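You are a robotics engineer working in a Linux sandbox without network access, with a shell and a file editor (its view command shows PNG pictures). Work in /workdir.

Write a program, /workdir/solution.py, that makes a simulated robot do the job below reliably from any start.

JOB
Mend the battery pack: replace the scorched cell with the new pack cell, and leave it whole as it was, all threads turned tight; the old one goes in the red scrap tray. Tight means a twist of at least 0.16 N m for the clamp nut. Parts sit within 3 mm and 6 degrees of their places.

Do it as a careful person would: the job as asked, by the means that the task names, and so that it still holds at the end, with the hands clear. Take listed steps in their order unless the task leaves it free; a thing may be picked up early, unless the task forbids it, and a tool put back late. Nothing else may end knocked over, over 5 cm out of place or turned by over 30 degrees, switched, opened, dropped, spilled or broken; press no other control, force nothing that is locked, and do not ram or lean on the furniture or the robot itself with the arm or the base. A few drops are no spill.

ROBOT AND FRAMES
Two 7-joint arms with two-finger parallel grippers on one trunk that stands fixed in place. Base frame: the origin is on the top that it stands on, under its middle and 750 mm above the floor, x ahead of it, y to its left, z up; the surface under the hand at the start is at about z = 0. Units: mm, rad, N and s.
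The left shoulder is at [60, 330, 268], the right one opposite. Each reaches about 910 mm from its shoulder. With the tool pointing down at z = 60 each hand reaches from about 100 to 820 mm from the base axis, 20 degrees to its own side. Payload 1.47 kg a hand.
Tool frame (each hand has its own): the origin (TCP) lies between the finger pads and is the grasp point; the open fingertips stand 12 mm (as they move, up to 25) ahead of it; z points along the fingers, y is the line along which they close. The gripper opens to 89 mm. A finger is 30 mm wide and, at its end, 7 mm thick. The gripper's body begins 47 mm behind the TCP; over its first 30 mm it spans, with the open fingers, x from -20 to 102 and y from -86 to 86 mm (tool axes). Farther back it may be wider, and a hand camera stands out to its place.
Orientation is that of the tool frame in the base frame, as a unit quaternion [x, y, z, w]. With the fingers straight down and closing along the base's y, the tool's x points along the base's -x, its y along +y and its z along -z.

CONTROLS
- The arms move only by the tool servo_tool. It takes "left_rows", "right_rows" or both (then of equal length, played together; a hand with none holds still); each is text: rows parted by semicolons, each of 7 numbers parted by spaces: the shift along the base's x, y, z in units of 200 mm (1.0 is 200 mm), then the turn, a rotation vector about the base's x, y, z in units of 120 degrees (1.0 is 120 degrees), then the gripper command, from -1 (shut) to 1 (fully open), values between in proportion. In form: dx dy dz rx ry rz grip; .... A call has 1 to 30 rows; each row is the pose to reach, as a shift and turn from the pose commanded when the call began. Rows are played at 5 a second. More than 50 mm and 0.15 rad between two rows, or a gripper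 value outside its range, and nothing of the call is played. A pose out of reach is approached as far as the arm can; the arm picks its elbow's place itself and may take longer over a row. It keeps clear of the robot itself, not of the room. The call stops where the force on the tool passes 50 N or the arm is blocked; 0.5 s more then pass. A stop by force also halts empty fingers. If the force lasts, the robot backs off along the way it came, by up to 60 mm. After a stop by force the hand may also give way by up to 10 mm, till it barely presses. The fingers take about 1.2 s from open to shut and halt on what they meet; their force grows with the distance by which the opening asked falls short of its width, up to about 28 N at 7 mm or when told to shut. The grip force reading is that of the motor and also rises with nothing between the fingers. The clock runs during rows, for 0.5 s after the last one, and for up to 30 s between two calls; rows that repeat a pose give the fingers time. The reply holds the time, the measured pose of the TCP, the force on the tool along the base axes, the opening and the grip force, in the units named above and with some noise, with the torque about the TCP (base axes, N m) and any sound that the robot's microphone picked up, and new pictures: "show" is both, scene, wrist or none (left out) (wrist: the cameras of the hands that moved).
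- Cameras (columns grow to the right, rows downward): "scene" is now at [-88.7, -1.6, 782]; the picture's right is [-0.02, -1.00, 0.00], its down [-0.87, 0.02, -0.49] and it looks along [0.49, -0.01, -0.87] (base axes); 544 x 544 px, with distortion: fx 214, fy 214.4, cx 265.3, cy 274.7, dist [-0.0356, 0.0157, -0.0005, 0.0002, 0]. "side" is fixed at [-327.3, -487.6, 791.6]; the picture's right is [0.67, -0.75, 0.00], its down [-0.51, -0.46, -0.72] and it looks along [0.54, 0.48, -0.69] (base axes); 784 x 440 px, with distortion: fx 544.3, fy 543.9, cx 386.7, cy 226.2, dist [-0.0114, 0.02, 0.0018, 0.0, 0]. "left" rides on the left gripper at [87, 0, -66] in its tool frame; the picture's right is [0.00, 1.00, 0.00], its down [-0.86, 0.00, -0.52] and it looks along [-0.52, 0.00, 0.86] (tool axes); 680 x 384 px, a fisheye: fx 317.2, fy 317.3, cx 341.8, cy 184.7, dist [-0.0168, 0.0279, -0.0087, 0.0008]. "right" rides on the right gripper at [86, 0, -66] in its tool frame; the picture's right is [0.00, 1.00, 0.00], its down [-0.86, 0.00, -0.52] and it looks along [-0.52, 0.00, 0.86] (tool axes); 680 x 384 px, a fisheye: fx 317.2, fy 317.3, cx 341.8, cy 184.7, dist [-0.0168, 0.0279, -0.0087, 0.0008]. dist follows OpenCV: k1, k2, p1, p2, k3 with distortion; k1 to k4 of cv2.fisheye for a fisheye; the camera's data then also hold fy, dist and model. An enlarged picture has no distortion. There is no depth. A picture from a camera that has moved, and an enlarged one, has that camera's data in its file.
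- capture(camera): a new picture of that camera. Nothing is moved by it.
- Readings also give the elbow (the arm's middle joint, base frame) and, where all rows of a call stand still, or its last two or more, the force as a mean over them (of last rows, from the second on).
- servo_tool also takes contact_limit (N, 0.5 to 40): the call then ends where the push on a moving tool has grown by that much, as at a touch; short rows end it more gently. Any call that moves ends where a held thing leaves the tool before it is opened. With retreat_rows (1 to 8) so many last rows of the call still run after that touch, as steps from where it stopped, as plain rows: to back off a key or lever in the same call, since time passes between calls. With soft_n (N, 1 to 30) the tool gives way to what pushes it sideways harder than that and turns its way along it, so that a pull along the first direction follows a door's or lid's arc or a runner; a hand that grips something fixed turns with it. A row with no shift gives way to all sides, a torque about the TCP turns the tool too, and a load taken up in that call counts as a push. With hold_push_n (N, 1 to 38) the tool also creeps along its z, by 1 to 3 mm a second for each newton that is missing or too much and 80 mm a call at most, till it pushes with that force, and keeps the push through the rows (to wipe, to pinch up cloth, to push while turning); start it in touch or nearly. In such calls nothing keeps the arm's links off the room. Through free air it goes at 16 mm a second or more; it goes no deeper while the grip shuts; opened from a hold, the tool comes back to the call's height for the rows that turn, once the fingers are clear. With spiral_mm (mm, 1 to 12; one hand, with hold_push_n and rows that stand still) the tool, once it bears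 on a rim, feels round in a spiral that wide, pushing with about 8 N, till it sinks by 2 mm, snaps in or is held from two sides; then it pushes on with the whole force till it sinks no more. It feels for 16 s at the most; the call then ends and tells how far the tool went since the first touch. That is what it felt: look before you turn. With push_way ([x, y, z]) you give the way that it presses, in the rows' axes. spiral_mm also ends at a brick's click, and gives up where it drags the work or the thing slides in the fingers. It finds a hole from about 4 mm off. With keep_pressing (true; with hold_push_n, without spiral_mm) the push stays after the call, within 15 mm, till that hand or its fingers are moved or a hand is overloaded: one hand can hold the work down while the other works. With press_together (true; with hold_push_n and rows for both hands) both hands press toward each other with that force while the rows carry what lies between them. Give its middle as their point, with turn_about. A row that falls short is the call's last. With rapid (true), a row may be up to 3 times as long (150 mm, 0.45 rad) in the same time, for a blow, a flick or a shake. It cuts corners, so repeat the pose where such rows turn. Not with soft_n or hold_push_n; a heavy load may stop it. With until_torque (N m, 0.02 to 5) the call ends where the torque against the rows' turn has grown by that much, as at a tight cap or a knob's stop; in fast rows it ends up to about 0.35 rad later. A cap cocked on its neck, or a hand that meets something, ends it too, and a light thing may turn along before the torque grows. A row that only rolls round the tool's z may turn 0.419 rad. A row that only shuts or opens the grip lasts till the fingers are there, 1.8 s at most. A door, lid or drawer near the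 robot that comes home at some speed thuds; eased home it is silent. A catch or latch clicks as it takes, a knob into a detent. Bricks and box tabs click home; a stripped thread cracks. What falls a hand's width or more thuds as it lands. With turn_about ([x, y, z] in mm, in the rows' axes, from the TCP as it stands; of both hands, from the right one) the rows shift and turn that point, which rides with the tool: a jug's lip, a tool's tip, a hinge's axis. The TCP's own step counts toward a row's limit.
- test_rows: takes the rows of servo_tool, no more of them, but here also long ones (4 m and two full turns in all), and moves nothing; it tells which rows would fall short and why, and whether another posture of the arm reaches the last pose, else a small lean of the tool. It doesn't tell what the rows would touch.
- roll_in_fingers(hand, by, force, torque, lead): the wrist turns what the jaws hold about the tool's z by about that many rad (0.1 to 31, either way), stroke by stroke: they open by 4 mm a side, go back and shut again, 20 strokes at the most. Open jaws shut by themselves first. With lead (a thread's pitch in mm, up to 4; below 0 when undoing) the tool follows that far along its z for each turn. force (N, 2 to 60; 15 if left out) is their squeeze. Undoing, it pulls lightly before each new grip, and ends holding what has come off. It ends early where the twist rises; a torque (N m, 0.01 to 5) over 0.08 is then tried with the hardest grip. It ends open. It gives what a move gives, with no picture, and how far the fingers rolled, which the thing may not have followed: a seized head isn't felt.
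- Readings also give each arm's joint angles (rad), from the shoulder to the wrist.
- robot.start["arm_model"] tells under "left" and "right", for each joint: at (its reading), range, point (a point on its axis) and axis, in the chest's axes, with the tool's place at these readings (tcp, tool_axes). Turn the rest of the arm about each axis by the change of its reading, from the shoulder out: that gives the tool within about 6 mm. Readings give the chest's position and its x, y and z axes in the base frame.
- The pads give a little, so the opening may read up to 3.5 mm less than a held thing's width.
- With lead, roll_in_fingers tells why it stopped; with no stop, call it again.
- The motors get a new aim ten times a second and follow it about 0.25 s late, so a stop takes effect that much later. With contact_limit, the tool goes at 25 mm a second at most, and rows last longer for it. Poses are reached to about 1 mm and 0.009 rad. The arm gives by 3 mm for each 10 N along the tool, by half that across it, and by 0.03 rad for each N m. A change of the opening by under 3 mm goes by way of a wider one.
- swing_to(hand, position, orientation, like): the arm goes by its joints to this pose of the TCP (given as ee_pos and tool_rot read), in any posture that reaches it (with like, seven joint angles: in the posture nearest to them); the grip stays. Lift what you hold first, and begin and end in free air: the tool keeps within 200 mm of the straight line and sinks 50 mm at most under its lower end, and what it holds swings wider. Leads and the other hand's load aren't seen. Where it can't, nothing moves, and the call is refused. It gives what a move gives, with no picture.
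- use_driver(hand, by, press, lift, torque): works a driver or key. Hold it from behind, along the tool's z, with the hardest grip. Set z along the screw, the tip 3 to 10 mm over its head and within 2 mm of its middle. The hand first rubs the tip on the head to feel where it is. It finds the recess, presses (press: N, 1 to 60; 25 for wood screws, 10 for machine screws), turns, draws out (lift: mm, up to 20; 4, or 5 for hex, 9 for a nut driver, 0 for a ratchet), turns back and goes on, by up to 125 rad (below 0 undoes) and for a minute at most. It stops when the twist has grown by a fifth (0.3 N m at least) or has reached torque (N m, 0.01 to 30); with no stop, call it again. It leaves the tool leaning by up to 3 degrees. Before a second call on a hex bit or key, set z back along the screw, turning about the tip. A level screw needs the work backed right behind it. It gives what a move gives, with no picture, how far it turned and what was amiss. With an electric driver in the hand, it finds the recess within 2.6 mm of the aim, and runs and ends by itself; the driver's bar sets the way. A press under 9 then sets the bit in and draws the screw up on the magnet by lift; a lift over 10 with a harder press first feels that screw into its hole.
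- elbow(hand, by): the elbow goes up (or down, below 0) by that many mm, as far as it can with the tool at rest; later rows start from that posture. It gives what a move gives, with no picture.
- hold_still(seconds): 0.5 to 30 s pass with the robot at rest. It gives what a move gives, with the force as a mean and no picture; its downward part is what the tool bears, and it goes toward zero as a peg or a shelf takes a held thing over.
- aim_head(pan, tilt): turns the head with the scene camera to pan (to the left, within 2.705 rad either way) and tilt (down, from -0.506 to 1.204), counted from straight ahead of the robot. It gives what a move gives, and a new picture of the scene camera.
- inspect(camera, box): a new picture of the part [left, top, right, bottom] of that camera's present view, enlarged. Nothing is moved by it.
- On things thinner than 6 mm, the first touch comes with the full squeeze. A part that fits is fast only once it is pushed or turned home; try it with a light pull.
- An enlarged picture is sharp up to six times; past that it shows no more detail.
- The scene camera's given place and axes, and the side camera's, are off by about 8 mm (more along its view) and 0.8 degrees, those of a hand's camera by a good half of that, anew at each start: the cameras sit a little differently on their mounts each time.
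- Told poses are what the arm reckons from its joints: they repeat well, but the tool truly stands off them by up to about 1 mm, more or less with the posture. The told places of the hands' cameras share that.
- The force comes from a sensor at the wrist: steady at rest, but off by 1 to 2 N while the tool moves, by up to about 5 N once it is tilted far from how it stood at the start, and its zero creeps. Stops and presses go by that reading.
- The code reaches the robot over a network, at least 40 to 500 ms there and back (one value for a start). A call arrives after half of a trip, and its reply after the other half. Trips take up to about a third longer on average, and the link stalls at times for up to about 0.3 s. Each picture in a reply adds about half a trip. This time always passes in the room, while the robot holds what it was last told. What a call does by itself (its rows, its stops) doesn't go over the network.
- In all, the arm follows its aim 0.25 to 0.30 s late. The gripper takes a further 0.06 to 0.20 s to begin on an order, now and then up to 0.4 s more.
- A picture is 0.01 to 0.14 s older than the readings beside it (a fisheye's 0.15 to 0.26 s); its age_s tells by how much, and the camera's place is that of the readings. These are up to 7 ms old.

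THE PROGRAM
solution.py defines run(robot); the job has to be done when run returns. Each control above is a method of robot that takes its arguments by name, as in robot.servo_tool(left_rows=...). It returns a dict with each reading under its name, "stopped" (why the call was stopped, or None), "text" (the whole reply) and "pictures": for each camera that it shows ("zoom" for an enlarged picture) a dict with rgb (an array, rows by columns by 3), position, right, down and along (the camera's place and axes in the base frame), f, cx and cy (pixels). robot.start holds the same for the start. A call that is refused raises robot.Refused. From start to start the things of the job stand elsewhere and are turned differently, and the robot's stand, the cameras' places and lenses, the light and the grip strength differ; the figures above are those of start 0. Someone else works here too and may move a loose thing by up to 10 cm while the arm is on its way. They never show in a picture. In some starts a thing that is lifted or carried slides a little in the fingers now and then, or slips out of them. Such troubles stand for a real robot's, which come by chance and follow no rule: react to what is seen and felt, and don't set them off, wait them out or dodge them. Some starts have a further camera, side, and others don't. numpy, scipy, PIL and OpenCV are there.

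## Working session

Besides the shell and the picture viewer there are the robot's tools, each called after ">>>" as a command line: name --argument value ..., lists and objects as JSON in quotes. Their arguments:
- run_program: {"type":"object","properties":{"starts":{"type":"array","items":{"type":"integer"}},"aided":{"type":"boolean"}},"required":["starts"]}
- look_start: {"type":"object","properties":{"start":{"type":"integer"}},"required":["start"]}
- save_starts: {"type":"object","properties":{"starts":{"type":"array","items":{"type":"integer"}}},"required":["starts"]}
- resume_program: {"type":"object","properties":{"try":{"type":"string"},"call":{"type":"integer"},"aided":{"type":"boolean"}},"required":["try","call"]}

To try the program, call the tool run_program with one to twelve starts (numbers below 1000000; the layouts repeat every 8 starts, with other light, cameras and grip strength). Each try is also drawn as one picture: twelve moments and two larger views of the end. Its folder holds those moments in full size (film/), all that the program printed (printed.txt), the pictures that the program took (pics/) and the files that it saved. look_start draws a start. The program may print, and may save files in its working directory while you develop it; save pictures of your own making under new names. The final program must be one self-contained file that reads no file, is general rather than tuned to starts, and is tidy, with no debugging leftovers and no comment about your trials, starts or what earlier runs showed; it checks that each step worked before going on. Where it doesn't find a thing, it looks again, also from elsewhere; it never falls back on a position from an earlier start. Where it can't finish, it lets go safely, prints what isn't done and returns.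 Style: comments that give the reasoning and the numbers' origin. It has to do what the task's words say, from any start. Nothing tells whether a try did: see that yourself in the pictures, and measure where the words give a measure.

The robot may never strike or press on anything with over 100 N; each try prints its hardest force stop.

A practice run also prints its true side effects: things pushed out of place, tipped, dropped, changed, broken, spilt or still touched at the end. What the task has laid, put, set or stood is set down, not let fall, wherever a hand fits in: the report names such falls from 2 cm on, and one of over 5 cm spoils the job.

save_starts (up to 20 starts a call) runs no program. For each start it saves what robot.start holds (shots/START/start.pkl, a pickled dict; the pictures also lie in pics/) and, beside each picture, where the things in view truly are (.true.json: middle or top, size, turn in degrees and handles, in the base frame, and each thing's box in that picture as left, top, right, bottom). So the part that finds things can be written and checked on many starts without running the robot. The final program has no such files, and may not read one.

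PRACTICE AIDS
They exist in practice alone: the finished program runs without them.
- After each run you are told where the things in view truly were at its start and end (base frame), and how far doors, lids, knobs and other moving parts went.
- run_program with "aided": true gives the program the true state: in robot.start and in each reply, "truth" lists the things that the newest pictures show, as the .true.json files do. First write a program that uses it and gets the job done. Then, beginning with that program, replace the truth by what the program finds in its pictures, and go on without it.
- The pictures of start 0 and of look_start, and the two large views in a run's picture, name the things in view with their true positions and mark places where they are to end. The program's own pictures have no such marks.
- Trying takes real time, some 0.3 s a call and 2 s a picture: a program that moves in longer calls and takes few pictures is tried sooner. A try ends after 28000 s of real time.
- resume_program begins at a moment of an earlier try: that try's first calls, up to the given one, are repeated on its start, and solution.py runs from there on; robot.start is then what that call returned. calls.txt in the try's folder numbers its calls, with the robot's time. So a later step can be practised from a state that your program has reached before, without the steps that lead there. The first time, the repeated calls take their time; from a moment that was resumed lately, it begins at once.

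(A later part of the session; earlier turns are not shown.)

```bash
cd /workdir && wc -l src/*.py && cat src/a_parts.py
```

```text
  224 src/a_parts.py
  272 src/b_sight.py
  235 src/c_arm.py
  133 src/d_room.py
  837 src/e_job.py
 1701 total
"""Mend the battery pack.

The pack is a stack on two threaded posts: four cells in a spacer, then a bus
bar, a pad, a board and a lid, clamped by two nuts. The program takes the nuts
and the plates off and parks them on free table, stands the scorched cell in the
red tray, puts the new one in its place and builds the stack up again.

Each thing is looked at just before it is touched and measured again in the
fingers before it is fitted, since things may be moved, slide or slip out.
Lengths are in mm and angles in rad, in the base frame unless said otherwise.
"""
import itertools
from collections import namedtuple

import cv2
import numpy as np
from scipy.optimize import least_squares
from scipy.spatial.transform import Rotation

UP = np.array([0.0, 0.0, 1.0])
DEG = np.pi / 180
COMPASS = np.arange(0, 360, 30) * DEG


class Stuck(Exception):
    """The job cannot go on."""


class Misfit(Exception):
    """A step has not worked, but may with a new look and a new grip."""


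class Lost(Misfit):
    """A part has left the fingers before its time and has to be looked for."""

    def __init__(self, thing, how):
        super().__init__(f'the {thing.name} {how}')
        self.thing = thing


def wrap(angle, period=2 * np.pi):
    return (angle + period / 2) % period - period / 2


def at(place, z):
    return np.array([place[0], place[1], z], float)


def towards(heading):
    return np.array([np.cos(heading), np.sin(heading), 0.0])


def apart(a, b):
    return float(np.hypot(a[0] - b[0], a[1] - b[1]))


# ------------------------------------------------------------------ the parts

class Shape(namedtuple('Shape', 'length width corner')):
    """A rectangle with round corners; a disc where all of it is corner."""

    def distance(self, x, y):
        """Signed distance from the outline, negative inside."""
        a = np.abs(x) - self.length / 2 + self.corner
        b = np.abs(y) - self.width / 2 + self.corner
        outside = np.hypot(np.maximum(a, 0), np.maximum(b, 0))
        return outside + np.minimum(np.maximum(a, b), 0) - self.corner

    def outline(self):
        """Points round the outline, and the outward direction at each."""
        half = np.array([self.length / 2 - self.corner, self.width / 2 - self.corner, 0])
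        normals = [towards(a) for a in np.arange(7.5, 360, 15) * DEG]
        cores = [np.sign(n) * half for n in normals]
        for along, across, spacing in ((0, 1, 5), (1, 0, 2)):
            for s in np.linspace(-1, 1, int(2 * half[along] / spacing)):
                for side in (-1, 1):
                    normals.append(side * np.eye(3)[across])
                    cores.append((normals[-1] + s * np.eye(3)[along]) * half)
        return np.array(cores) + self.corner * np.array(normals), np.array(normals)


def disc(diameter):
    return Shape(diameter, diameter, diameter / 2)


# A thing's pose is (x, y, z, heading, pitch, roll): the middle of its top face
# and the turn of its long axis. It is described to the cameras in two ways.
# A Patch serves the rough search: at height z the colour fills the band `has`
# and is missing from the band `lacks` (distances from the shape's outline).
# A Rim serves the exact fit: the outline of a face of that colour at (x, z),
# with an upright wall of the same colour reaching `wall` below it. For a
# `barrel`, it is the cut along the axis of a lying cylinder.
Patch = namedtuple('Patch', 'colour shape z has lacks', defaults=(0, (-99, 0), (1, 7)))
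Rim = namedtuple('Rim', 'colour shape wall x z barrel', defaults=(0, 0, 0, False))
# A way in which a thing may rest, `tipped` over by so many degrees.
Form = namedtuple('Form', 'shape height patches rims tipped', defaults=(0,))


class Thing:
    def __init__(self, name, shape, height, patches=(), rims=(), seat=None, station=0.0):
        self.name = name
        self.forms = [Form(shape, height, patches, rims)]
        self.assume(self.forms[0])
        self.seat = seat                # height of its top when it is in the pack
        self.station = station          # its place along the pack
        self.in_pack = seat is not None
        self.fallen = False             # only then can it have any but its first form
        self.best_lean = 0              # of the hand that takes it from the table, in degrees
        self.pose = None                # where it was last seen or put

    def assume(self, form):
        self.shape, self.height, self.patches, self.rims, self.tipped = form

    @property
    def round(self):
        return self.shape.length == self.shape.width

    def covers(self, place, margin=0):
        return self.shape.distance(*turn_of(self.pose).inv().apply(place[:3] - self.pose[:3])[:2]) < margin

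    def holds(self, thing):
        """Whether the other thing is within this one, and not resting on top of it."""
        return self.covers(thing.pose, -8) and thing.pose[2] - thing.height < self.pose[2] - 3


# Sizes and heights are measured on the parts themselves.
POST = 64.0                             # from the pack's middle to a post
POST_TOP = 118.0
CELL_TOP = 75.0
SPACER_TOP = 64.0
BASE_TOP = 10.0
CELL_STATIONS = (-39.0, -13.0, 13.0, 39.0)
PITCH = 1.0                             # of the posts' thread
TRAY_FLOOR = 4.0
MESH = 16.0                             # the hand is tested for room at points so far apart; a post counts as so thick
CELL_CAP = disc(14.2)                   # the white end of a sound cell, 1.3 mm under its pole
NUT_RIM = Rim('dark', disc(25.6), 8.5, z=-0.5)


def on_edge(plate, colour):
    (length, width, corner), height = plate.shape, plate.height
    edge = Shape(length - corner, height, 1)
    return Form(edge, width, [Patch(colour, edge, -3, lacks=(9, 15))], [Rim(colour, edge, width)], 90)


def make_plate(name, colour, shape, height, seat):
    plate = Thing(name, shape, height, [Patch(colour, shape)], [Rim(colour, shape, 6)], seat)
    plate.forms.append(on_edge(plate, colour))
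    return plate


def make_board():
    """It is black, with a green print on top."""
    shape, green = Shape(146, 34, 7), Shape(100.5, 28.2, 0.5)
    board = Thing('protection board', shape, 8, [Patch('green', green)], [Rim('green', green, z=0.5)], 97)
    board.forms += [on_edge(board, 'dark'), Form(shape, 11, [Patch('dark', shape)], [Rim('dark', shape, 8)], 180)]
    return board


def make_plates():
    """From the lowest up."""
    return [make_plate('bus bar', 'copper', Shape(146, 18, 4), 6, 81),
            make_plate('pressure pad', 'red', Shape(146, 26, 6), 8, 89),
            make_board(),
            make_plate('lid', 'blue', Shape(150, 40, 6), 10, 107)]


def make_nut(name, station):
    # Seen aslant, the wall widens the black blot by up to 5 mm.
    patch = Patch('dark', disc(26), -5, (-99, 0), (5, 10))
    return Thing(name, disc(26), 15, [patch], [NUT_RIM], 122, station)


def lying_cell(colour):
    side = Shape(63.5, 18, 1)
    return Form(side, 18, [Patch(colour, side, -9, lacks=(4, 10))], [Rim(colour, side, z=-9, barrel=True)], 90)


def make_new_cell():
    patches = [Patch('orange', CELL_CAP, -1, (0, 2), (-99, -1)),
               Patch('orange', disc(18), -58, (-99, -2), (3, 9))]
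    rims = [Rim('pale', CELL_CAP, z=-1.3), Rim('orange', disc(18), 63, z=-1.3)]
    cell = Thing('new cell', disc(18), 65, patches, rims, CELL_TOP)
    cell.forms.append(lying_cell('orange'))
    cell.in_pack = False
    return cell


def make_scorched_cell():
    """Its black skin mirrors what is round it, but its pole is always tarnished."""
    pole = disc(8)
    patches = [Patch('orange', pole, 0, (-99, -0.5), (1, 4)), Patch('pale', pole, -1, (1, 4), (-99, -0.5))]
    rims = [Rim('orange', pole, 1), Rim('pale', disc(17.2), z=-1.3)]
    cell = Thing('scorched cell', disc(18), 65, patches, rims, CELL_TOP)
    cell.forms.append(lying_cell('dark'))
    cell.best_lean = -35                # the red tray is too near the shoulder for an upright hand
    return cell


def make_spacer():
    shape = Shape(146, 34, 6)
    patches = [Patch('light', shape, 0, (-6, 0)), Patch('orange', Shape(96, 18, 9), 6)]
    rims = [Rim('light', shape, 8)] + [Rim('pale', CELL_CAP, 0, x, 9.7) for x in CELL_STATIONS]
    return Thing('spacer', shape, 8, patches, rims, SPACER_TOP)


def make_frame():
    """The rest of the pack, which only has to be kept clear of."""
    return [Thing('base', Shape(170, 90, 8), 20, seat=20),
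            Thing('cells', Shape(96, 18, 9), 65, seat=CELL_TOP),
            *(Thing('post', disc(MESH), 110, seat=POST_TOP, station=x) for x in (-POST, POST))]


def make_tray():
    shape = Shape(130, 76, 8)
    return Thing('red tray', shape, 26, [Patch('red', shape, -8)], [Rim('red', shape, 20)])


def make_drawing():
    """The lid as the leaflet shows it from above; it tells where the leaflet stands."""
    shape = Shape(104, 28, 4)
    return Thing('leaflet', shape, 43, [Patch('blue', shape), Patch('dark', shape, 0, (3, 10), (-99, -3))])
```

```bash
cd /workdir && cat src/b_sight.py
```

```text
# -------------------------------------------------------------------- seeing

# Hue (degrees), saturation and value of each colour, once the picture is scaled
# so that the table is white with value 1. Hue hardly changes with the light.
# The board's green is glossy and nearly washed out where it mirrors the arm.
COLOURS = {'red': ((-15, 13), (0.4, 1), (0.08, 9)),
           'orange': ((15, 55), (0.35, 1), (0.15, 9)),
           'green': ((105, 170), (0.08, 1), (0.05, 9)),
           'blue': ((205, 235), (0.45, 1), (0.15, 9)),
           'pale': ((-60, 300), (0, 0.3), (0.15, 9)),
           'table': ((-60, 300), (0, 0.2), (0.42, 9))}
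SEEN = 0.35                             # share of an outline that must lie on edges; chance gives up to 0.25
SURE = 0.6                              # what merely resembles the thing stays under this share


class View:
    """A picture and the camera that took it.

    `fix` is how the camera truly sits on its mount: a turn and a shift in its
    own axes. `white` is taken from the picture unless it is given.
    """

    def __init__(self, picture, fix=np.zeros(6), white=None):
        self.lens = picture
        rgb = picture['rgb'].astype(np.float32)
        self.white = self.white_of(rgb) if white is None else white
        self.rgb = cv2.GaussianBlur(rgb / self.white, (0, 0), 0.7)
        self.hsv = cv2.cvtColor(self.rgb, cv2.COLOR_RGB2HSV)
        self.hsv[..., 0] = (self.hsv[..., 0] + 60) % 360 - 60
        self.masks = {'glare': (rgb[..., 0] >= 250).astype(np.float32)}
        self.correct(fix)

    @staticmethod
    def white_of(rgb):
        """The table, the leaflet and the arms are the palest things in any wide view."""
        pixels = rgb[::3, ::3].reshape(-1, 3)
        pixels = pixels[pixels.max(1) < 250]
        paleness = pixels.min(1)
        low, high = np.percentile(paleness, [75, 95])
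        return np.maximum(np.median(pixels[(paleness >= low) & (paleness <= high)], 0), 1)

    def correct(self, fix):
        told = np.array([self.lens[k] for k in ('right', 'down', 'along')], float).T
        self.axes = told @ Rotation.from_rotvec(fix[:3]).as_matrix()
        self.origin = np.array(self.lens['position']) + told @ fix[3:]

    def project(self, points):
        lens = self.lens
        q = (points - self.origin) @ self.axes
        xy = q[..., :2] / np.maximum(q[..., 2:], 1e-3)
        r = np.maximum(np.linalg.norm(xy, axis=-1, keepdims=True), 1e-9)
        if lens.get('model') == 'fisheye':
            t = np.arctan(r)
            xy = xy * t / r * np.polyval([*lens['dist'][::-1], 1], t * t)
        elif lens.get('dist') is not None:
            xy = xy * (1 + lens['dist'][0] * r ** 2 + lens['dist'][1] * r ** 4)
        return xy * [lens['f'], lens.get('fy', lens['f'])] + [lens['cx'], lens['cy']]

    def mask(self, colour):
        """How far each pixel has the colour. Sheen and shade leave dark and light a matter of degree."""
        if colour not in self.masks:
            if colour in COLOURS:
                low, high = np.array(COLOURS[colour]).T
                mask = ((self.hsv >= low) & (self.hsv <= high)).all(-1)
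            elif colour == 'copper':
                # Where it mirrors a lamp, it is too bright to have any colour.
                mask = np.maximum(self.mask('orange'), self.mask('glare') / 2)
            else:
                dark = np.clip(-np.log(self.hsv[..., 2] / 1.3 + 1e-6) / 2, 0, 1.2)
                mask = dark if colour == 'dark' else 1 - dark
            self.masks[colour] = mask.astype(np.float32)
        return self.masks[colour]

    def pixels_round(self, thing, pose, margin):
        points, normals = thing.shape.outline()
        ring = turn_of(pose).apply(points + margin * normals) + pose[:3]
        return np.clip(self.project(np.vstack([ring, ring - thing.height * UP])), -9999, 9999)

    def overlook(self, things, colour):
        """Lets their colour count for so little that they are not taken for something else of that colour."""
        for thing in things:
            hull = cv2.convexHull(self.pixels_round(thing, thing.pose, 4).astype(np.int32))
            cv2.fillConvexPoly(self.mask(colour), hull, 0.25)
        return self

    @staticmethod
    def read(image, pixels, outside=0.0):
        pixels = np.clip(pixels, -9, 9999).astype(np.float32)
        return cv2.remap(image, pixels, None, cv2.INTER_LINEAR, borderValue=[outside] * 3)

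    def from_above(self, colour, centre, z, span, step, outside=0.0):
        """Where the level z shows that colour: a map by (x, y) round `centre`, and its places."""
        ticks = np.arange(-round(span / step), round(span / step) + 1) * step
        places = np.stack(np.meshgrid(centre[0] + ticks, centre[1] + ticks, z, indexing='ij'), -1)[:, :, 0]
        return self.read(self.mask(colour), self.project(places), outside), places

    def share(self, colour, centre, radius):
        """How much of a level square round that point shows the colour."""
        return float(self.from_above(colour, centre, centre[2], radius, radius / 6)[0].mean())

    def paleness(self, centre, radius):
        """The mean of the weakest colour channel over such a square: 1 for white."""
        places = self.from_above('pale', centre, centre[2], radius, radius / 6)[1]
        return float(self.read(self.rgb, self.project(places)).min(-1).mean())


def rough_poses(view, thing, centre, z, span, count=3):
    """The likeliest level poses of a thing with its top at z, within `span` of `centre`."""
    step = 1.0 if thing.shape.width < 20 and thing.round else 2.0
    size = int((thing.shape.length / 2 + 16) / step)
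    x, y = np.mgrid[-size:size + 1, -size:size + 1] * step
    maps = [view.from_above(p.colour, centre, z + p.z, span + size * step, step) for p in thing.patches]
    headings = [0.0] if thing.round else np.arange(0, 180, 4) * DEG
    scores = []
    for heading in headings:
        c, s = np.cos(heading), np.sin(heading)
        score = 0
        for patch, (colour_map, _) in zip(thing.patches, maps):
            d = patch.shape.distance(c * x + s * y, c * y - s * x)
            has, lacks = ((d > low) & (d <= high) for low, high in (patch.has, patch.lacks))
            score += cv2.filter2D(colour_map, -1, has / has.sum() - lacks / lacks.sum())
        scores.append(score[size:-size, size:-size] / len(maps))
    scores, places = np.array(scores), maps[0][1][size:-size, size:-size]
    poses = []
    while len(poses) < count and scores.max() > 0.3:
        k, i, j = np.unravel_index(scores.argmax(), scores.shape)
        poses.append(np.array([*places[i, j, :2], z, headings[k], 0, 0]))
        scores[:, np.linalg.norm(places - places[i, j], axis=-1) < thing.shape.length / 2 + 12] = 0
    return poses


def shows_feet(view, pose):
    """Whether the lid lies face down: the inner wall of its far foot then shows as a band across it."""
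    turn = turn_of(pose)
    far = -np.sign(turn.inv().apply(view.origin - pose[:3])[0])
    shades = np.array([np.mean([view.share('dark', pose[:3] + turn.apply([far * x, y, 0]), 0.7)
                                for y in (-13, -10, -7, 7, 10, 13)]) for x in range(42, 61)])
    before, after = shades[4:-4] - shades[:-8], shades[4:-4] - shades[8:]
    # The edge of a shadow differs from one side only. 0.05 is a tenth in brightness.
    return bool(np.any((before * after > 0) & (np.minimum(abs(before), abs(after)) > 0.05)))


def turn_of(pose):
    return Rotation.from_euler('ZYX', pose[3:6])


class Outline:
    """The rims of a thing as points that can be matched with a picture's edges."""

    def __init__(self, rims):
        parts = [(rim, *rim.shape.outline()) for rim in rims]
        self.points = np.vstack([points + [rim.x, 0, rim.z] for rim, points, _ in parts])
        self.normals = np.vstack([normals for _, _, normals in parts])
        self.walls = np.concatenate([[rim.wall] * len(points) for rim, points, _ in parts])
        self.colours = np.concatenate([[rim.colour] * len(points) for rim, points, _ in parts])
        self.barrel = rims[0].barrel

    def match(self, view, pose, reach):
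        """Looks across the outline, `reach` mm either way, for the edge of the face.

        Returns the matched points (in the thing's frame), their edges in the
        picture, and the edges' normals in mm per pixel.
        """
        turn = turn_of(pose)
        # Where a wall faces the camera, the colour ends at its foot.
        eye = turn.inv().apply(view.origin - pose[:3])
        facing = np.sum((eye - self.points) * self.normals, 1) > 0
        local = self.points - np.outer(self.walls * facing, UP)
        if self.barrel:
            # A cylinder is as wide from every side. Its ends arch towards the camera, or away if they face it.
            x, y, z = local.T
            arched = np.c_[x, y, np.sqrt(np.abs(z ** 2 - y ** 2)) * np.where(x * eye[0] > x * x, -1, 1)]
            local = Rotation.from_euler('x', np.arctan2(-eye[1], eye[2])).apply(arched) + np.outer(z, UP)
        world = turn.apply(local) + pose[:3]
        pixels = view.project(world)
        tangent = view.project(world + 0.1 * turn.apply(np.cross(UP, self.normals))) - pixels
        normal = tangent[:, ::-1] * [-1, 1] / (np.linalg.norm(tangent, axis=1, keepdims=True) + 1e-12)
        normal *= np.sign(np.sum(normal * (view.project(world + turn.apply(self.normals)) - pixels), 1))[:, None]
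        scale = view.lens['f'] / np.linalg.norm(world - view.origin, axis=1)

        offsets = np.outer(np.maximum(reach * scale, 3.5), np.linspace(-1, 1, 33))
        lines = pixels[:, None] + offsets[..., None] * normal[:, None]
        # The root evens out the contrast of lit and shaded edges.
        profile = np.sqrt(view.read(view.rgb, lines))
        slope = np.linalg.norm(profile[:, 4:] - profile[:, :-4], axis=-1)
        aside = (np.maximum(scale, 2.5)[:, None] * normal)[:, None]
        ends = np.zeros(offsets.shape, bool)
        for colour in set(self.colours):
            own = self.colours == colour
            within, beyond = (view.read(view.mask(colour), (lines + side * aside)[own]) for side in (-1, 1))
            ends[own] = (within > 0.3) & (beyond < within - 0.08)
        # Stacked parts give edges close together: the face's own is the first clear one from within.
        middle = slope[:, 1:-1]
        peaks = (middle >= slope[:, :-2]) & (middle > slope[:, 2:]) & ends[:, 3:-3]
        peaks &= middle > np.maximum(0.45 * np.where(peaks, middle, 0).max(1, keepdims=True), 0.015)
        rows, k = np.arange(len(local)), peaks.argmax(1)
        before, top, after = (slope[rows, k + i] for i in range(3))
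        between = (before - after) / np.minimum(2 * (before - 2 * top + after), -1e-9)
        edges = pixels + normal * (offsets[rows, k + 3] + between * offsets[:, 17])[:, None]
        seen = ((lines >= 0) & (lines <= np.array(view.rgb.shape[1::-1]) - 1)).all((1, 2))
        good = seen & peaks.any(1)
        return local[good], edges[good], (normal / scale[:, None])[good]


def adjust(sightings, guess, spread, reaches=(6, 4, 2.5, 1.5, 1.5)):
    """Changes the numbers in `guess` until the outlines lie on the pictures' edges.

    `sightings(numbers)` lists (view, outline, pose); `spread` is how far each
    number may be off, 0 if it is known. Returns the numbers and the share of the
    outlines that then has an edge within 0.5 mm (or within 0.7 pixels).
    """
    numbers, spread = np.array(guess, float), np.array(spread, float)
    free = np.flatnonzero(spread)
    for reach in reaches:
        matches = [outline.match(view, pose, reach) for view, outline, pose in sightings(numbers)]

        def misfit(values):
            return np.concatenate([
                np.sum((view.project(turn_of(pose).apply(local) + pose[:3]) - edges) * normals, 1)
                for (view, _, pose), (local, edges, normals) in zip(sightings(values), matches)])

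        error = misfit(numbers)
        slopes = np.array([misfit(numbers + 1e-3 * spread * np.eye(len(spread))[i]) - error for i in free]).T * 1e3
        strayed, change = (numbers - guess)[free] / spread[free], np.zeros(len(free))
        # Least squares in which stray edges count less and less. Neighbouring
        # points err together, so each counts as if it were good to 0.7 mm only.
        for tolerance in reach / np.array([2, 4, 8]):
            weight = 2 / (1 + ((error + slopes @ change) / tolerance) ** 2)
            change = -np.linalg.solve((slopes.T * weight) @ slopes + np.eye(len(free)),
                                      (slopes.T * weight) @ error + strayed)
        numbers[free] += change * spread[free]
    pixel = np.concatenate([np.linalg.norm(normals, axis=1) for _, _, normals in matches])
    close = np.abs(misfit(numbers)) < np.maximum(0.5, 0.7 * pixel)
    return numbers, close.sum() / sum(len(outline.points) for _, outline, _ in sightings(numbers))


def fit_pose(view, rims, guess, spread, **options):
    outline = Outline(rims)
    return adjust(lambda pose: [(view, outline, pose)], guess, spread, **options)


def best_fit(view, rims, guesses, spread, **options):
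    """The pose that fits best from any of the guesses, and how well it fits."""
    return max((fit_pose(view, rims, guess, spread, **options) for guess in guesses), key=lambda fit: fit[1])


def mounting(views, poses, outline, z):
    """The camera's fix by which its views of one thing at height z agree.

    `poses` are what each view shows by itself. Returns the thing's true pose,
    the fix, and how well the two fit the views.
    """
    def pixels(view, pose):
        return view.project(turn_of(pose).apply(outline.points) + pose[:3]).ravel()

    def sightings(numbers):
        for view in views:
            view.correct(numbers[6:])
        return [(view, outline, numbers[:6]) for view in views]

    def misfit(change):
        expected = [pixels(view, pose) for view, _, pose in sightings(guess + change * spread)]
        return np.r_[0.2 * (np.concatenate(expected) - seen), change]

    seen = np.concatenate([pixels(view, pose) for view, pose in zip(views, poses)])
    guess = np.r_[at(poses[-1], z), poses[-1][3], np.zeros(8)]
    spread = np.array([10, 10, 0, 0.1, 0, 0] + [0.008] * 3 + [4] * 3)
    guess = guess + least_squares(misfit, np.zeros(12)).x * spread
    numbers, quality = adjust(sightings, guess, spread, reaches=(2, 1.5, 1.5))
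    return numbers[:6], numbers[6:], quality
```

```bash
cd /workdir && cat src/c_arm.py
```

```text
# -------------------------------------------------------------------- moving

FINGERTIP = 25.0                        # nearly shut fingers end this far ahead of the TCP
FINGER_HALF = 15.0                      # half a finger's width
ROLL_RANGE = 168 * DEG                  # of the wrist, either way from the arm's bearing


class Stance(namedtuple('Stance', 'x y z heading lean opening')):
    """A pose of the hand, and the gap between its fingers.

    `heading` is where the camera stands out to. A `lean` below 0 tilts the wrist
    that way too, about the line along which the fingers close.
    """

    @property
    def point(self):
        return np.array(self[:3])

    def raised(self, by):
        return self._replace(z=self.z + by)


def attitude(stances):
    heading, lean = np.asarray(stances).T[3:5]
    return Rotation.from_euler('ZXY', np.transpose([heading, np.full_like(lean, np.pi), lean]))


# How a thing sits in the fingers: its place in the tool frame, its heading less
# the hand's, and the lean of the hand at which it is level.
Hold = namedtuple('Hold', 'offset twist lean')


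class Arm:
    def __init__(self, robot, side):
        self.robot, self.side = robot, side
        self.shoulder = np.array([60.0, 330.0 if side == 'left' else -330.0, 268.0])
        # Straight ahead of the shoulder and higher than all that stands on the table.
        self.ready = Stance(330.0, self.shoulder[1], 400.0, 0.0, 0.0, 60.0)
        # Swung outward from there, it leaves room for the other arm on this side.
        self.rest = self.ready._replace(x=280.0, y=1.45 * self.shoulder[1])
        # The pack's heading is to the left. Over it, each hand points away from its shoulder.
        self.plain_twist = np.pi if side == 'left' else 0.0
        self.fix = np.zeros(6)          # see View
        self.load = self.hold = None
        self.read(robot.start, 0.0)
        self.aim, self.aim_turn = self.stance, self.turn
        self.idle_force = self.idle_twist = 0.0

    def read(self, reply, heading):
        def reading(name):
            return reply.get(f'{self.side}_{name}')

        self.turn = Rotation.from_quat(reading('tool_rot'))
        x, y, z = self.turn.as_matrix().T
        heading += wrap(np.arctan2(y[0], -y[1]) - heading)
        self.stance = Stance(*reading('ee_pos'), heading, np.arctan2(x[2], -z[2]), reading('gripper_width'))
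        self.force = (reading('mean force') or reading('force'))[2]
        self.twist = reading('torque')[2]
        # Left to itself, the elbow creeps round the shoulder until a joint is at its end.
        self.wound_up = abs(reading('joint angles')[0]) > 2 or abs(reading('joint angles')[2]) > 1.5

    def bearing(self, place):
        return np.arctan2(place[1] - self.shoulder[1], place[0] - self.shoulder[0])

    def easiest(self, heading, place, period=2 * np.pi):
        """Of the headings that do the same, the one with the least roll of the wrist."""
        return self.bearing(place) + wrap(heading - self.bearing(place), period)

    def lift_to_reach(self, stances, margin):
        """How much higher each stance has to be for the arm to take it.

        By the arm's model the wrist lies 247 mm behind the TCP and 76 mm off the
        tool's axis. The elbow lets it come 155 to 580 mm from the shoulder.
        """
        axis = attitude(stances).apply(UP)
        flange = stances[:, :3] - 247 * axis - self.shoulder
        outward = flange * [1, 1, 0]
        outward -= axis * np.sum(outward * axis, 1, keepdims=True)
        wrist = flange - 76 * outward / np.linalg.norm(outward, axis=1, keepdims=True)
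        spare = (155 + margin) ** 2 - wrist[:, 0] ** 2 - wrist[:, 1] ** 2
        lift = np.where(spare > 0, np.sqrt(np.abs(spare)) - wrist[:, 2], -np.inf)
        overwound = np.abs(stances[:, 3] - self.bearing(stances.T)) > ROLL_RANGE
        return np.where(overwound | (np.linalg.norm(wrist, axis=1) > 580), 9999, lift)

    def body(self, stances):
        """Points on the underside of the hand, and of its load unless it is open, for each stance."""
        load = None if stances[:, 5].all() else self.load
        gap = (load.shape.width if load else stances[:, 5].max()) / 2
        # From the fingertips back: x from and to, y from and to (both ways), z.
        boxes = [(-15, 15, gap, gap + 9, FINGERTIP), (-15, 15, gap, gap + 13, 8), (-15, 15, gap, gap + 24, -21),
                 (-25, 25, 0, 52 + 0.8 * gap, -42), (73, 109, 0, 22, -67),
                 *((-55, 55, 0, 55, z) for z in (-85, -190, -290))]
        points = np.array([(x, side * y, z) for x0, x1, y0, y1, z in boxes for side in (-1, 1)
                           for x in np.linspace(x0, x1, int((x1 - x0) / MESH) + 2)
                           for y in np.linspace(y0, y1, int((y1 - y0) / MESH) + 2)])
        if load:
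            foot = load.shape.outline()[0][::3] - load.height * UP
            level = attitude(Stance(0, 0, 0, -self.hold.twist, self.hold.lean, 0))
            points = np.vstack([points, self.hold.offset + level.inv().apply(foot)])
        return stances[:, None, :3] + points @ attitude(stances).inv().as_matrix()

    def unwind(self):
        """Brings the arm into a posture with the elbow up and the wrist mid-range."""
        self.move(self.aim._replace(z=max(self.aim.z, self.ready.z)), strict=False)
        self.read(self.robot.swing_to(hand=self.side, position=list(self.ready[:3]),
                                      orientation=attitude(self.ready).as_quat().tolist(),
                                      like=[0, -0.8, 0, 2.3, 0, 1.5, 0]), 0.0)
        self.aim, self.aim_turn = self.stance._replace(opening=self.aim.opening), self.turn

    def move(self, *ways, step=35, pause=0, strict=True, **options):
        """Goes straight from stance to stance. Tells whether a limit in `options` ended it."""
        rows, last = [], np.array(self.aim)
        for way in map(np.array, ways):
            shift, turn = np.linalg.norm((way - last)[:3]), np.hypot(*(way - last)[3:5])
            # A row may turn by 0.15 rad, or by 0.419 if it only rolls the hand.
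            rolls = bool(rows) and shift < 1 and way[4] == last[4] == 0
            count = int(max(shift / step, turn / (0.4 if rolls else 0.13))) + 1
            rows += [Stance(*row[:5], 0 if self.load else way[5]) for row in np.linspace(last, way, count + 1)[1:]]
            last = way
        rows += rows[-1:] * pause
        for first in range(0, len(rows), 30):
            stopped, miss = self.play(rows[first:first + 30], options)
            if stopped and options:
                return True
            if stopped or (miss > 8 and strict):
                raise Misfit(f'the {self.side} arm did not get where it was sent')
        return False

    def as_rows(self, stances):
        """The stances as the robot takes them: shifts and turns from its present aim."""
        def numbers(row):
            turn = (attitude(row) * self.aim_turn.inv()).as_rotvec()
            if abs(turn[2] - (row.heading - self.aim.heading)) > np.pi:
                turn *= 1 - 2 * np.pi / np.linalg.norm(turn)
            return [*(row.point - self.aim.point) / 200, *turn / (120 * DEG), np.clip(row.opening / 44.5 - 1, -1, 1)]

        return {f'{self.side}_rows': ';'.join(' '.join(f'{n:.5f}' for n in numbers(row)) for row in stances)}

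    def reaches(self, stances):
        """Asks the robot, which also knows how near the hand may come to its own column."""
        return 'fall short' not in self.robot.test_rows(**self.as_rows(stances))['text']

    def play(self, rows, options):
        reply = self.robot.servo_tool(**self.as_rows(rows), **options)
        end = rows[-1]
        self.read(reply, (rows[0].heading + end.heading) / 2 if reply['stopped'] else end.heading)
        # A turn counts by what it does to the end of a plate.
        miss = max(np.linalg.norm(self.stance.point - end.point), 75 * (self.turn * attitude(end).inv()).magnitude())
        self.aim, self.aim_turn = end, attitude(end)
        if reply['stopped'] or miss > 2.5:
            self.forget_aim()
        if self.load and self.stance.opening < max(self.load.shape.width - 6, 3):
            self.load.pose, lost, self.load = self.load_pose(), self.load, None
            raise Lost(lost, 'slipped out of the fingers')
        return reply['stopped'], miss

    def forget_aim(self):
        """Rows count from the robot's aim; after a stop that is where the hand stands."""
        self.aim, self.aim_turn = self.stance._replace(opening=self.aim.opening), self.turn

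    def settle(self, stance):
        """Takes a stance in free air as exactly as the arm can, and notes the sensor's zero."""
        self.move(stance, pause=2)
        if np.linalg.norm(self.stance.point - stance.point) > 0.6:
            self.forget_aim()
            self.move(stance, pause=2)
        self.idle_force, self.idle_twist = self.force, self.twist

    def feel(self, stance, force=3, step=3):
        """Goes slowly towards a stance; tells whether the hand met something."""
        return self.move(stance, step=step, contact_limit=force)

    def press(self, force, **options):
        """Lets the hand sink until it bears down with that force."""
        self.move(self.aim, pause=8, strict=False, hold_push_n=force, push_way=[0, 0, -1], **options)
        self.forget_aim()

    def lift_out(self, height, pull):
        """Lifts what is gripped, unless that takes more than `pull`: the pack tips at 4 N and lifts at 6 to 9."""
        start = self.aim
        for rise in (2, 5, height):
            self.move(start.raised(rise), step=8, pause=3, strict=False)
            if self.idle_force - self.force > pull:
                self.move(start, step=4, strict=False)
                return False
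        return True

    def set_opening(self, opening):
        self.move(self.aim._replace(opening=opening))

    def grasp(self, thing):
        self.set_opening(0)
        # The pads give by up to 3.5 mm, and the lid is 4 mm thinner in its middle.
        if not -5 < self.stance.opening - thing.shape.width < 3:
            raise Misfit(f'the fingers did not close on the {thing.name}')
        self.take_over(thing)

    def take_over(self, thing):
        self.load, thing.in_pack = thing, False
        if thing.round:
            thing.pose[3] = self.aim.heading
        self.note_hold(thing.pose)

    def release(self):
        thing, self.load.pose, self.load = self.load, self.load_pose(), None
        self.set_opening(thing.shape.width + 8)

    def note_hold(self, pose):
        twist = 0.0 if self.load.round else wrap(pose[3] - self.stance.heading)
        lean = self.aim.lean + pose[4] * np.cos(pose[3] - self.stance.heading)
        self.hold = Hold(self.turn.inv().apply(pose[:3] - self.stance.point), twist, lean)

    def load_pose(self):
        offset, twist, lean = self.hold
        return np.array([*self.stance.point + self.turn.apply(offset),
                         self.stance.heading + twist, (lean - self.aim.lean) * np.cos(twist), 0])

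    def stance_for(self, pose):
        """The stance that brings the load, level, to this pose."""
        stance = Stance(0, 0, 0, self.easiest(pose[3] - self.hold.twist, pose), self.hold.lean, 0)
        return Stance(*pose[:3] - attitude(stance).apply(self.hold.offset), *stance[3:])

    def look(self):
        return View(self.robot.capture(camera=self.side)['pictures'][self.side], self.fix)

    def zoom(self, view, thing, pose):
        """An enlarged view of the thing, which is sharper than the wide one."""
        pixels = view.pixels_round(thing, pose, 12 + thing.shape.length / 20)
        frame = np.array(view.rgb.shape[1::-1])
        size = np.clip(np.ptp(pixels, axis=0).max(), 120, frame.min())
        corner = np.clip((pixels.min(0) + pixels.max(0) - size) / 2, 0, frame - size)
        reply = self.robot.inspect(camera=self.side, box=[int(v) for v in (*corner, *corner + size)])
        return View(reply['pictures']['zoom'], self.fix, view.white)
```

```bash
cd /workdir && cat src/d_room.py
```

```text
# ------------------------------------------------------------- keeping clear

CLUTTER = 120.0                         # height allowed for things that the program does not know


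class Room:
    """What stands on the table, as a height over each place."""

    def __init__(self, arms, things):
        self.things = things
        # What is fixed, as (shape, pose): the camera mast's foot, bracket and pole,
        # the arms' columns, the walls 650 ahead of the robot and 740 to its right,
        # and the table's far left corner, which belongs to other work.
        self.blocks = [(disc(104), (0, 0, 70, 0)), (Shape(130, 54, 5), (8, 0, 110, 0)), (disc(40), (-25, 0, 800, 0)),
                       *((disc(126), (*arm.shoulder[:2], 340, 0)) for arm in arms),
                       *((Shape(2000, 2000, 0), (x, y, 2000, 0)) for x, y in ((1650, 0), (0, -1740))),
                       (Shape(200, 600, 0), (560, 530, 265, 0))]
        self.drawing = None             # place of the drawing on the leaflet
        self.surveys = {}               # a wide view of the table from each arm

    def height(self, points, margin, ignore=None):
        x, y = points[..., 0], points[..., 1]
        # The leaflet faces the robot. It is 420 wide and 193 deep, and its face
        # rises by 2 in 1 to 265. Its foot's middle is 26 nearer than the drawing
        # and 100 to the left of it.
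        depth, aside = x - (self.drawing[0] - 26) + margin, y - (self.drawing[1] + 100)
        height = np.clip(2 * depth, 0, 265) * ((np.abs(aside) < 210 + margin) & (depth < 193 + 2 * margin))
        known = [(t.shape, t.pose) for t in self.things if t.pose is not None and t is not ignore]
        for shape, pose in self.blocks + known:
            (c, s, _), u, v = towards(pose[3]), x - pose[0], y - pose[1]
            height = np.maximum(height, pose[2] * (shape.distance(c * u + s * v, c * v - s * u) < margin))
        return height

    def bare(self, points):
        """Whether the table under these points was empty in the survey of their side."""
        def seen(view):
            pixels = view.project(points * [1, 1, 0]).reshape(-1, points.shape[-2], 2)
            return view.read(view.mask('table'), pixels).reshape(points.shape[:-1]) > 0.5

        return np.where(points[..., 1] > 0, seen(self.surveys['left']), seen(self.surveys['right']))

    def lift(self, arm, stances, margin, ignore=None):
        """How much higher each stance has to be, to be in reach and clear of all that is known."""
        stances = np.array(stances, float).reshape(-1, 6)
        body = arm.body(stances)
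        overlap = self.height(body, margin, ignore or arm.load) - body[..., 2]
        return np.maximum(overlap.max(1), arm.lift_to_reach(stances, margin))

    def risk(self, stances):
        """How deep the gripper's body and the camera dip into where unknown things may be."""
        stances = np.array(stances, float)
        housing = np.array([(x, y, -67) for x in (75, 100, 125) for y in range(-36, 37, 18)]
                           + [(x, y, -47) for x in (-20, 20) for y in range(-60, 61, 20)])
        points = stances[:, None, :3] + housing @ attitude(stances).inv().as_matrix()
        unknown = ~self.bare(points) & (self.height(points, 10) == 0)
        return (np.maximum(CLUTTER + 10 - points[..., 2], 0) * unknown).mean(1)

    def route(self, arm, goal):
        """The stances of a low way to the goal, straight or with one bend; none if there is no way."""
        start, end = np.array(arm.aim), np.array(goal)
        if goal.lean > 40 * DEG:
            end[:3] -= 120 * attitude(goal).apply(UP)       # such a hand comes in along its axis, under a shoulder
        middle, far = (start + end) / 2, apart(start, end) > 40
        detours = [middle + [dx, dy, 0, 0, 0, 0] for dx in range(-120, 121, 30) for dy in range(-120, 121, 60)]
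        for margin, bends in ((12, detours) if far else (3, [middle]), (3, detours)):
            options = []
            for bend in bends:
                way = np.vstack([np.linspace(start, bend, 10), np.linspace(bend, end, 10)])
                way[:, 2] = 0
                z = max(self.lift(arm, way, margin).max() + 8, min(start[2], end[2]))
                if bends is detours:
                    z = max(z, CLUTTER + 8 - arm.body(way)[..., 2].min())
                options.append((z + 0.1 * (apart(start, bend) + apart(bend, end)), z, bend))
            _, z, bend = min(options, key=lambda option: option[0])
            if z < 450:
                way = [Stance(*s[:2], max(s[2], z), *s[3:]) for s in (start, bend, end)]
                return way + [Stance(*end)] * (apart(end, goal) > 0) + [goal]
        return []

    def leads_to(self, arm, *stances):
        """Whether the hand gets down to these stances, with 5 mm to spare towards its column, and up again."""
        way = self.route(arm, stances[0].raised(35))
        worst = [Stance(*stance.point - 5 * (towards(arm.bearing(stance)) + UP), *stance[3:]) for stance in stances]
        return bool(way) and arm.reaches(way + worst + [stances[-1].raised(180)])

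    def ways_out(self, thing):
        """The ways in which a thing can slide over the table, lengthwise and then aside; the shortest first."""
        outline, heading = turn_of(thing.pose).apply(thing.shape.outline()[0]) + thing.pose[:3], thing.pose[3]
        legs = sorted(itertools.product(range(-270, 271, 30), range(-60, 61, 30)), key=np.linalg.norm)[1:]
        # The leaflet and the walls are square to the robot.
        for (far, wide), way in itertools.product(legs, (heading, heading - wrap(heading, np.pi / 2))):
            along, aside = (np.r_[towards(way + turn), 0, 0, 0] for turn in (0, np.pi / 2))
            shifts = np.vstack([np.linspace(0, far * along, 9), np.linspace(0, wide * aside, 3) + far * along])
            # It may rub along what it lies against now. In the survey, things hide some of the table beside them.
            met = self.height(outline + shifts[:, None, :3], -3, thing)
            if np.isin(met, met[0]).all() and self.bare(outline + shifts[-1, :3]).mean() > 0.6:
                yield shifts

    def admits(self, arm, stance, margin, risk):
        return self.risk([stance])[0] <= risk and self.lift(arm, stance, margin) <= 0

    def free_places(self, arm, thing, risk=0, anywhere=False):
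        """Poses on empty table, the nearest and roomiest first, where the upright hand can take the thing."""
        # First choice is the table ahead of the arm, with the things square to it.
        side = np.sign(arm.shoulder[1])
        grid = np.mgrid[80:540:20, -560:561:20, :1] if anywhere else np.mgrid[180:540:12, 102:561:12, :1]
        places = grid.reshape(3, -1).T * [1, side, 1]
        places = places[self.bare(places) & (self.height(places, 20, arm.load) == 0)]
        places = sorted(places, key=lambda place: apart(place, arm.shoulder))
        headings = COMPASS if anywhere else side * np.array([-90, 0, 90]) * DEG
        for margin in (24, 15):
            u, v = np.meshgrid(np.linspace(-1, 1, 15) * (thing.shape.length / 2 + 12),
                               np.linspace(-1, 1, 7) * (thing.shape.width / 2 + margin))
            for place, heading in itertools.product(places, headings):
                ground = place + np.outer(u, towards(heading)) + np.outer(v, towards(heading + np.pi / 2))
                grip = Stance(*place[:2], FINGERTIP + 8, arm.easiest(heading, place), 0, thing.shape.width + 16)
                if (self.bare(ground).all() and not self.height(ground, 5, arm.load).any()
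                        and self.admits(arm, grip, margin - 12, risk)):
                    yield np.array([*place[:2], thing.height, heading + arm.plain_twist, 0, 0])

    def parking_place(self, arm, later=(), risk=0):
        """A pose for the load. The nearest places are left to the `later` parts, so none is carried over another."""
        count = len(self.blocks)
        for thing in later:
            self.blocks += [(thing.shape, pose) for pose in itertools.islice(self.free_places(arm, thing), 1)]
        turns = np.outer(COMPASS if arm.load.round else 0, np.eye(6)[3])
        poses = (pose + turn for anywhere in (False, True) for pose in self.free_places(arm, arm.load, risk, anywhere)
                 for turn in turns if self.admits(arm, arm.stance_for(pose + turn).raised(8), 6, risk))
        pose = next((pose for pose in poses if self.leads_to(arm, arm.stance_for(pose))), None)
        del self.blocks[count:]
        return pose
```

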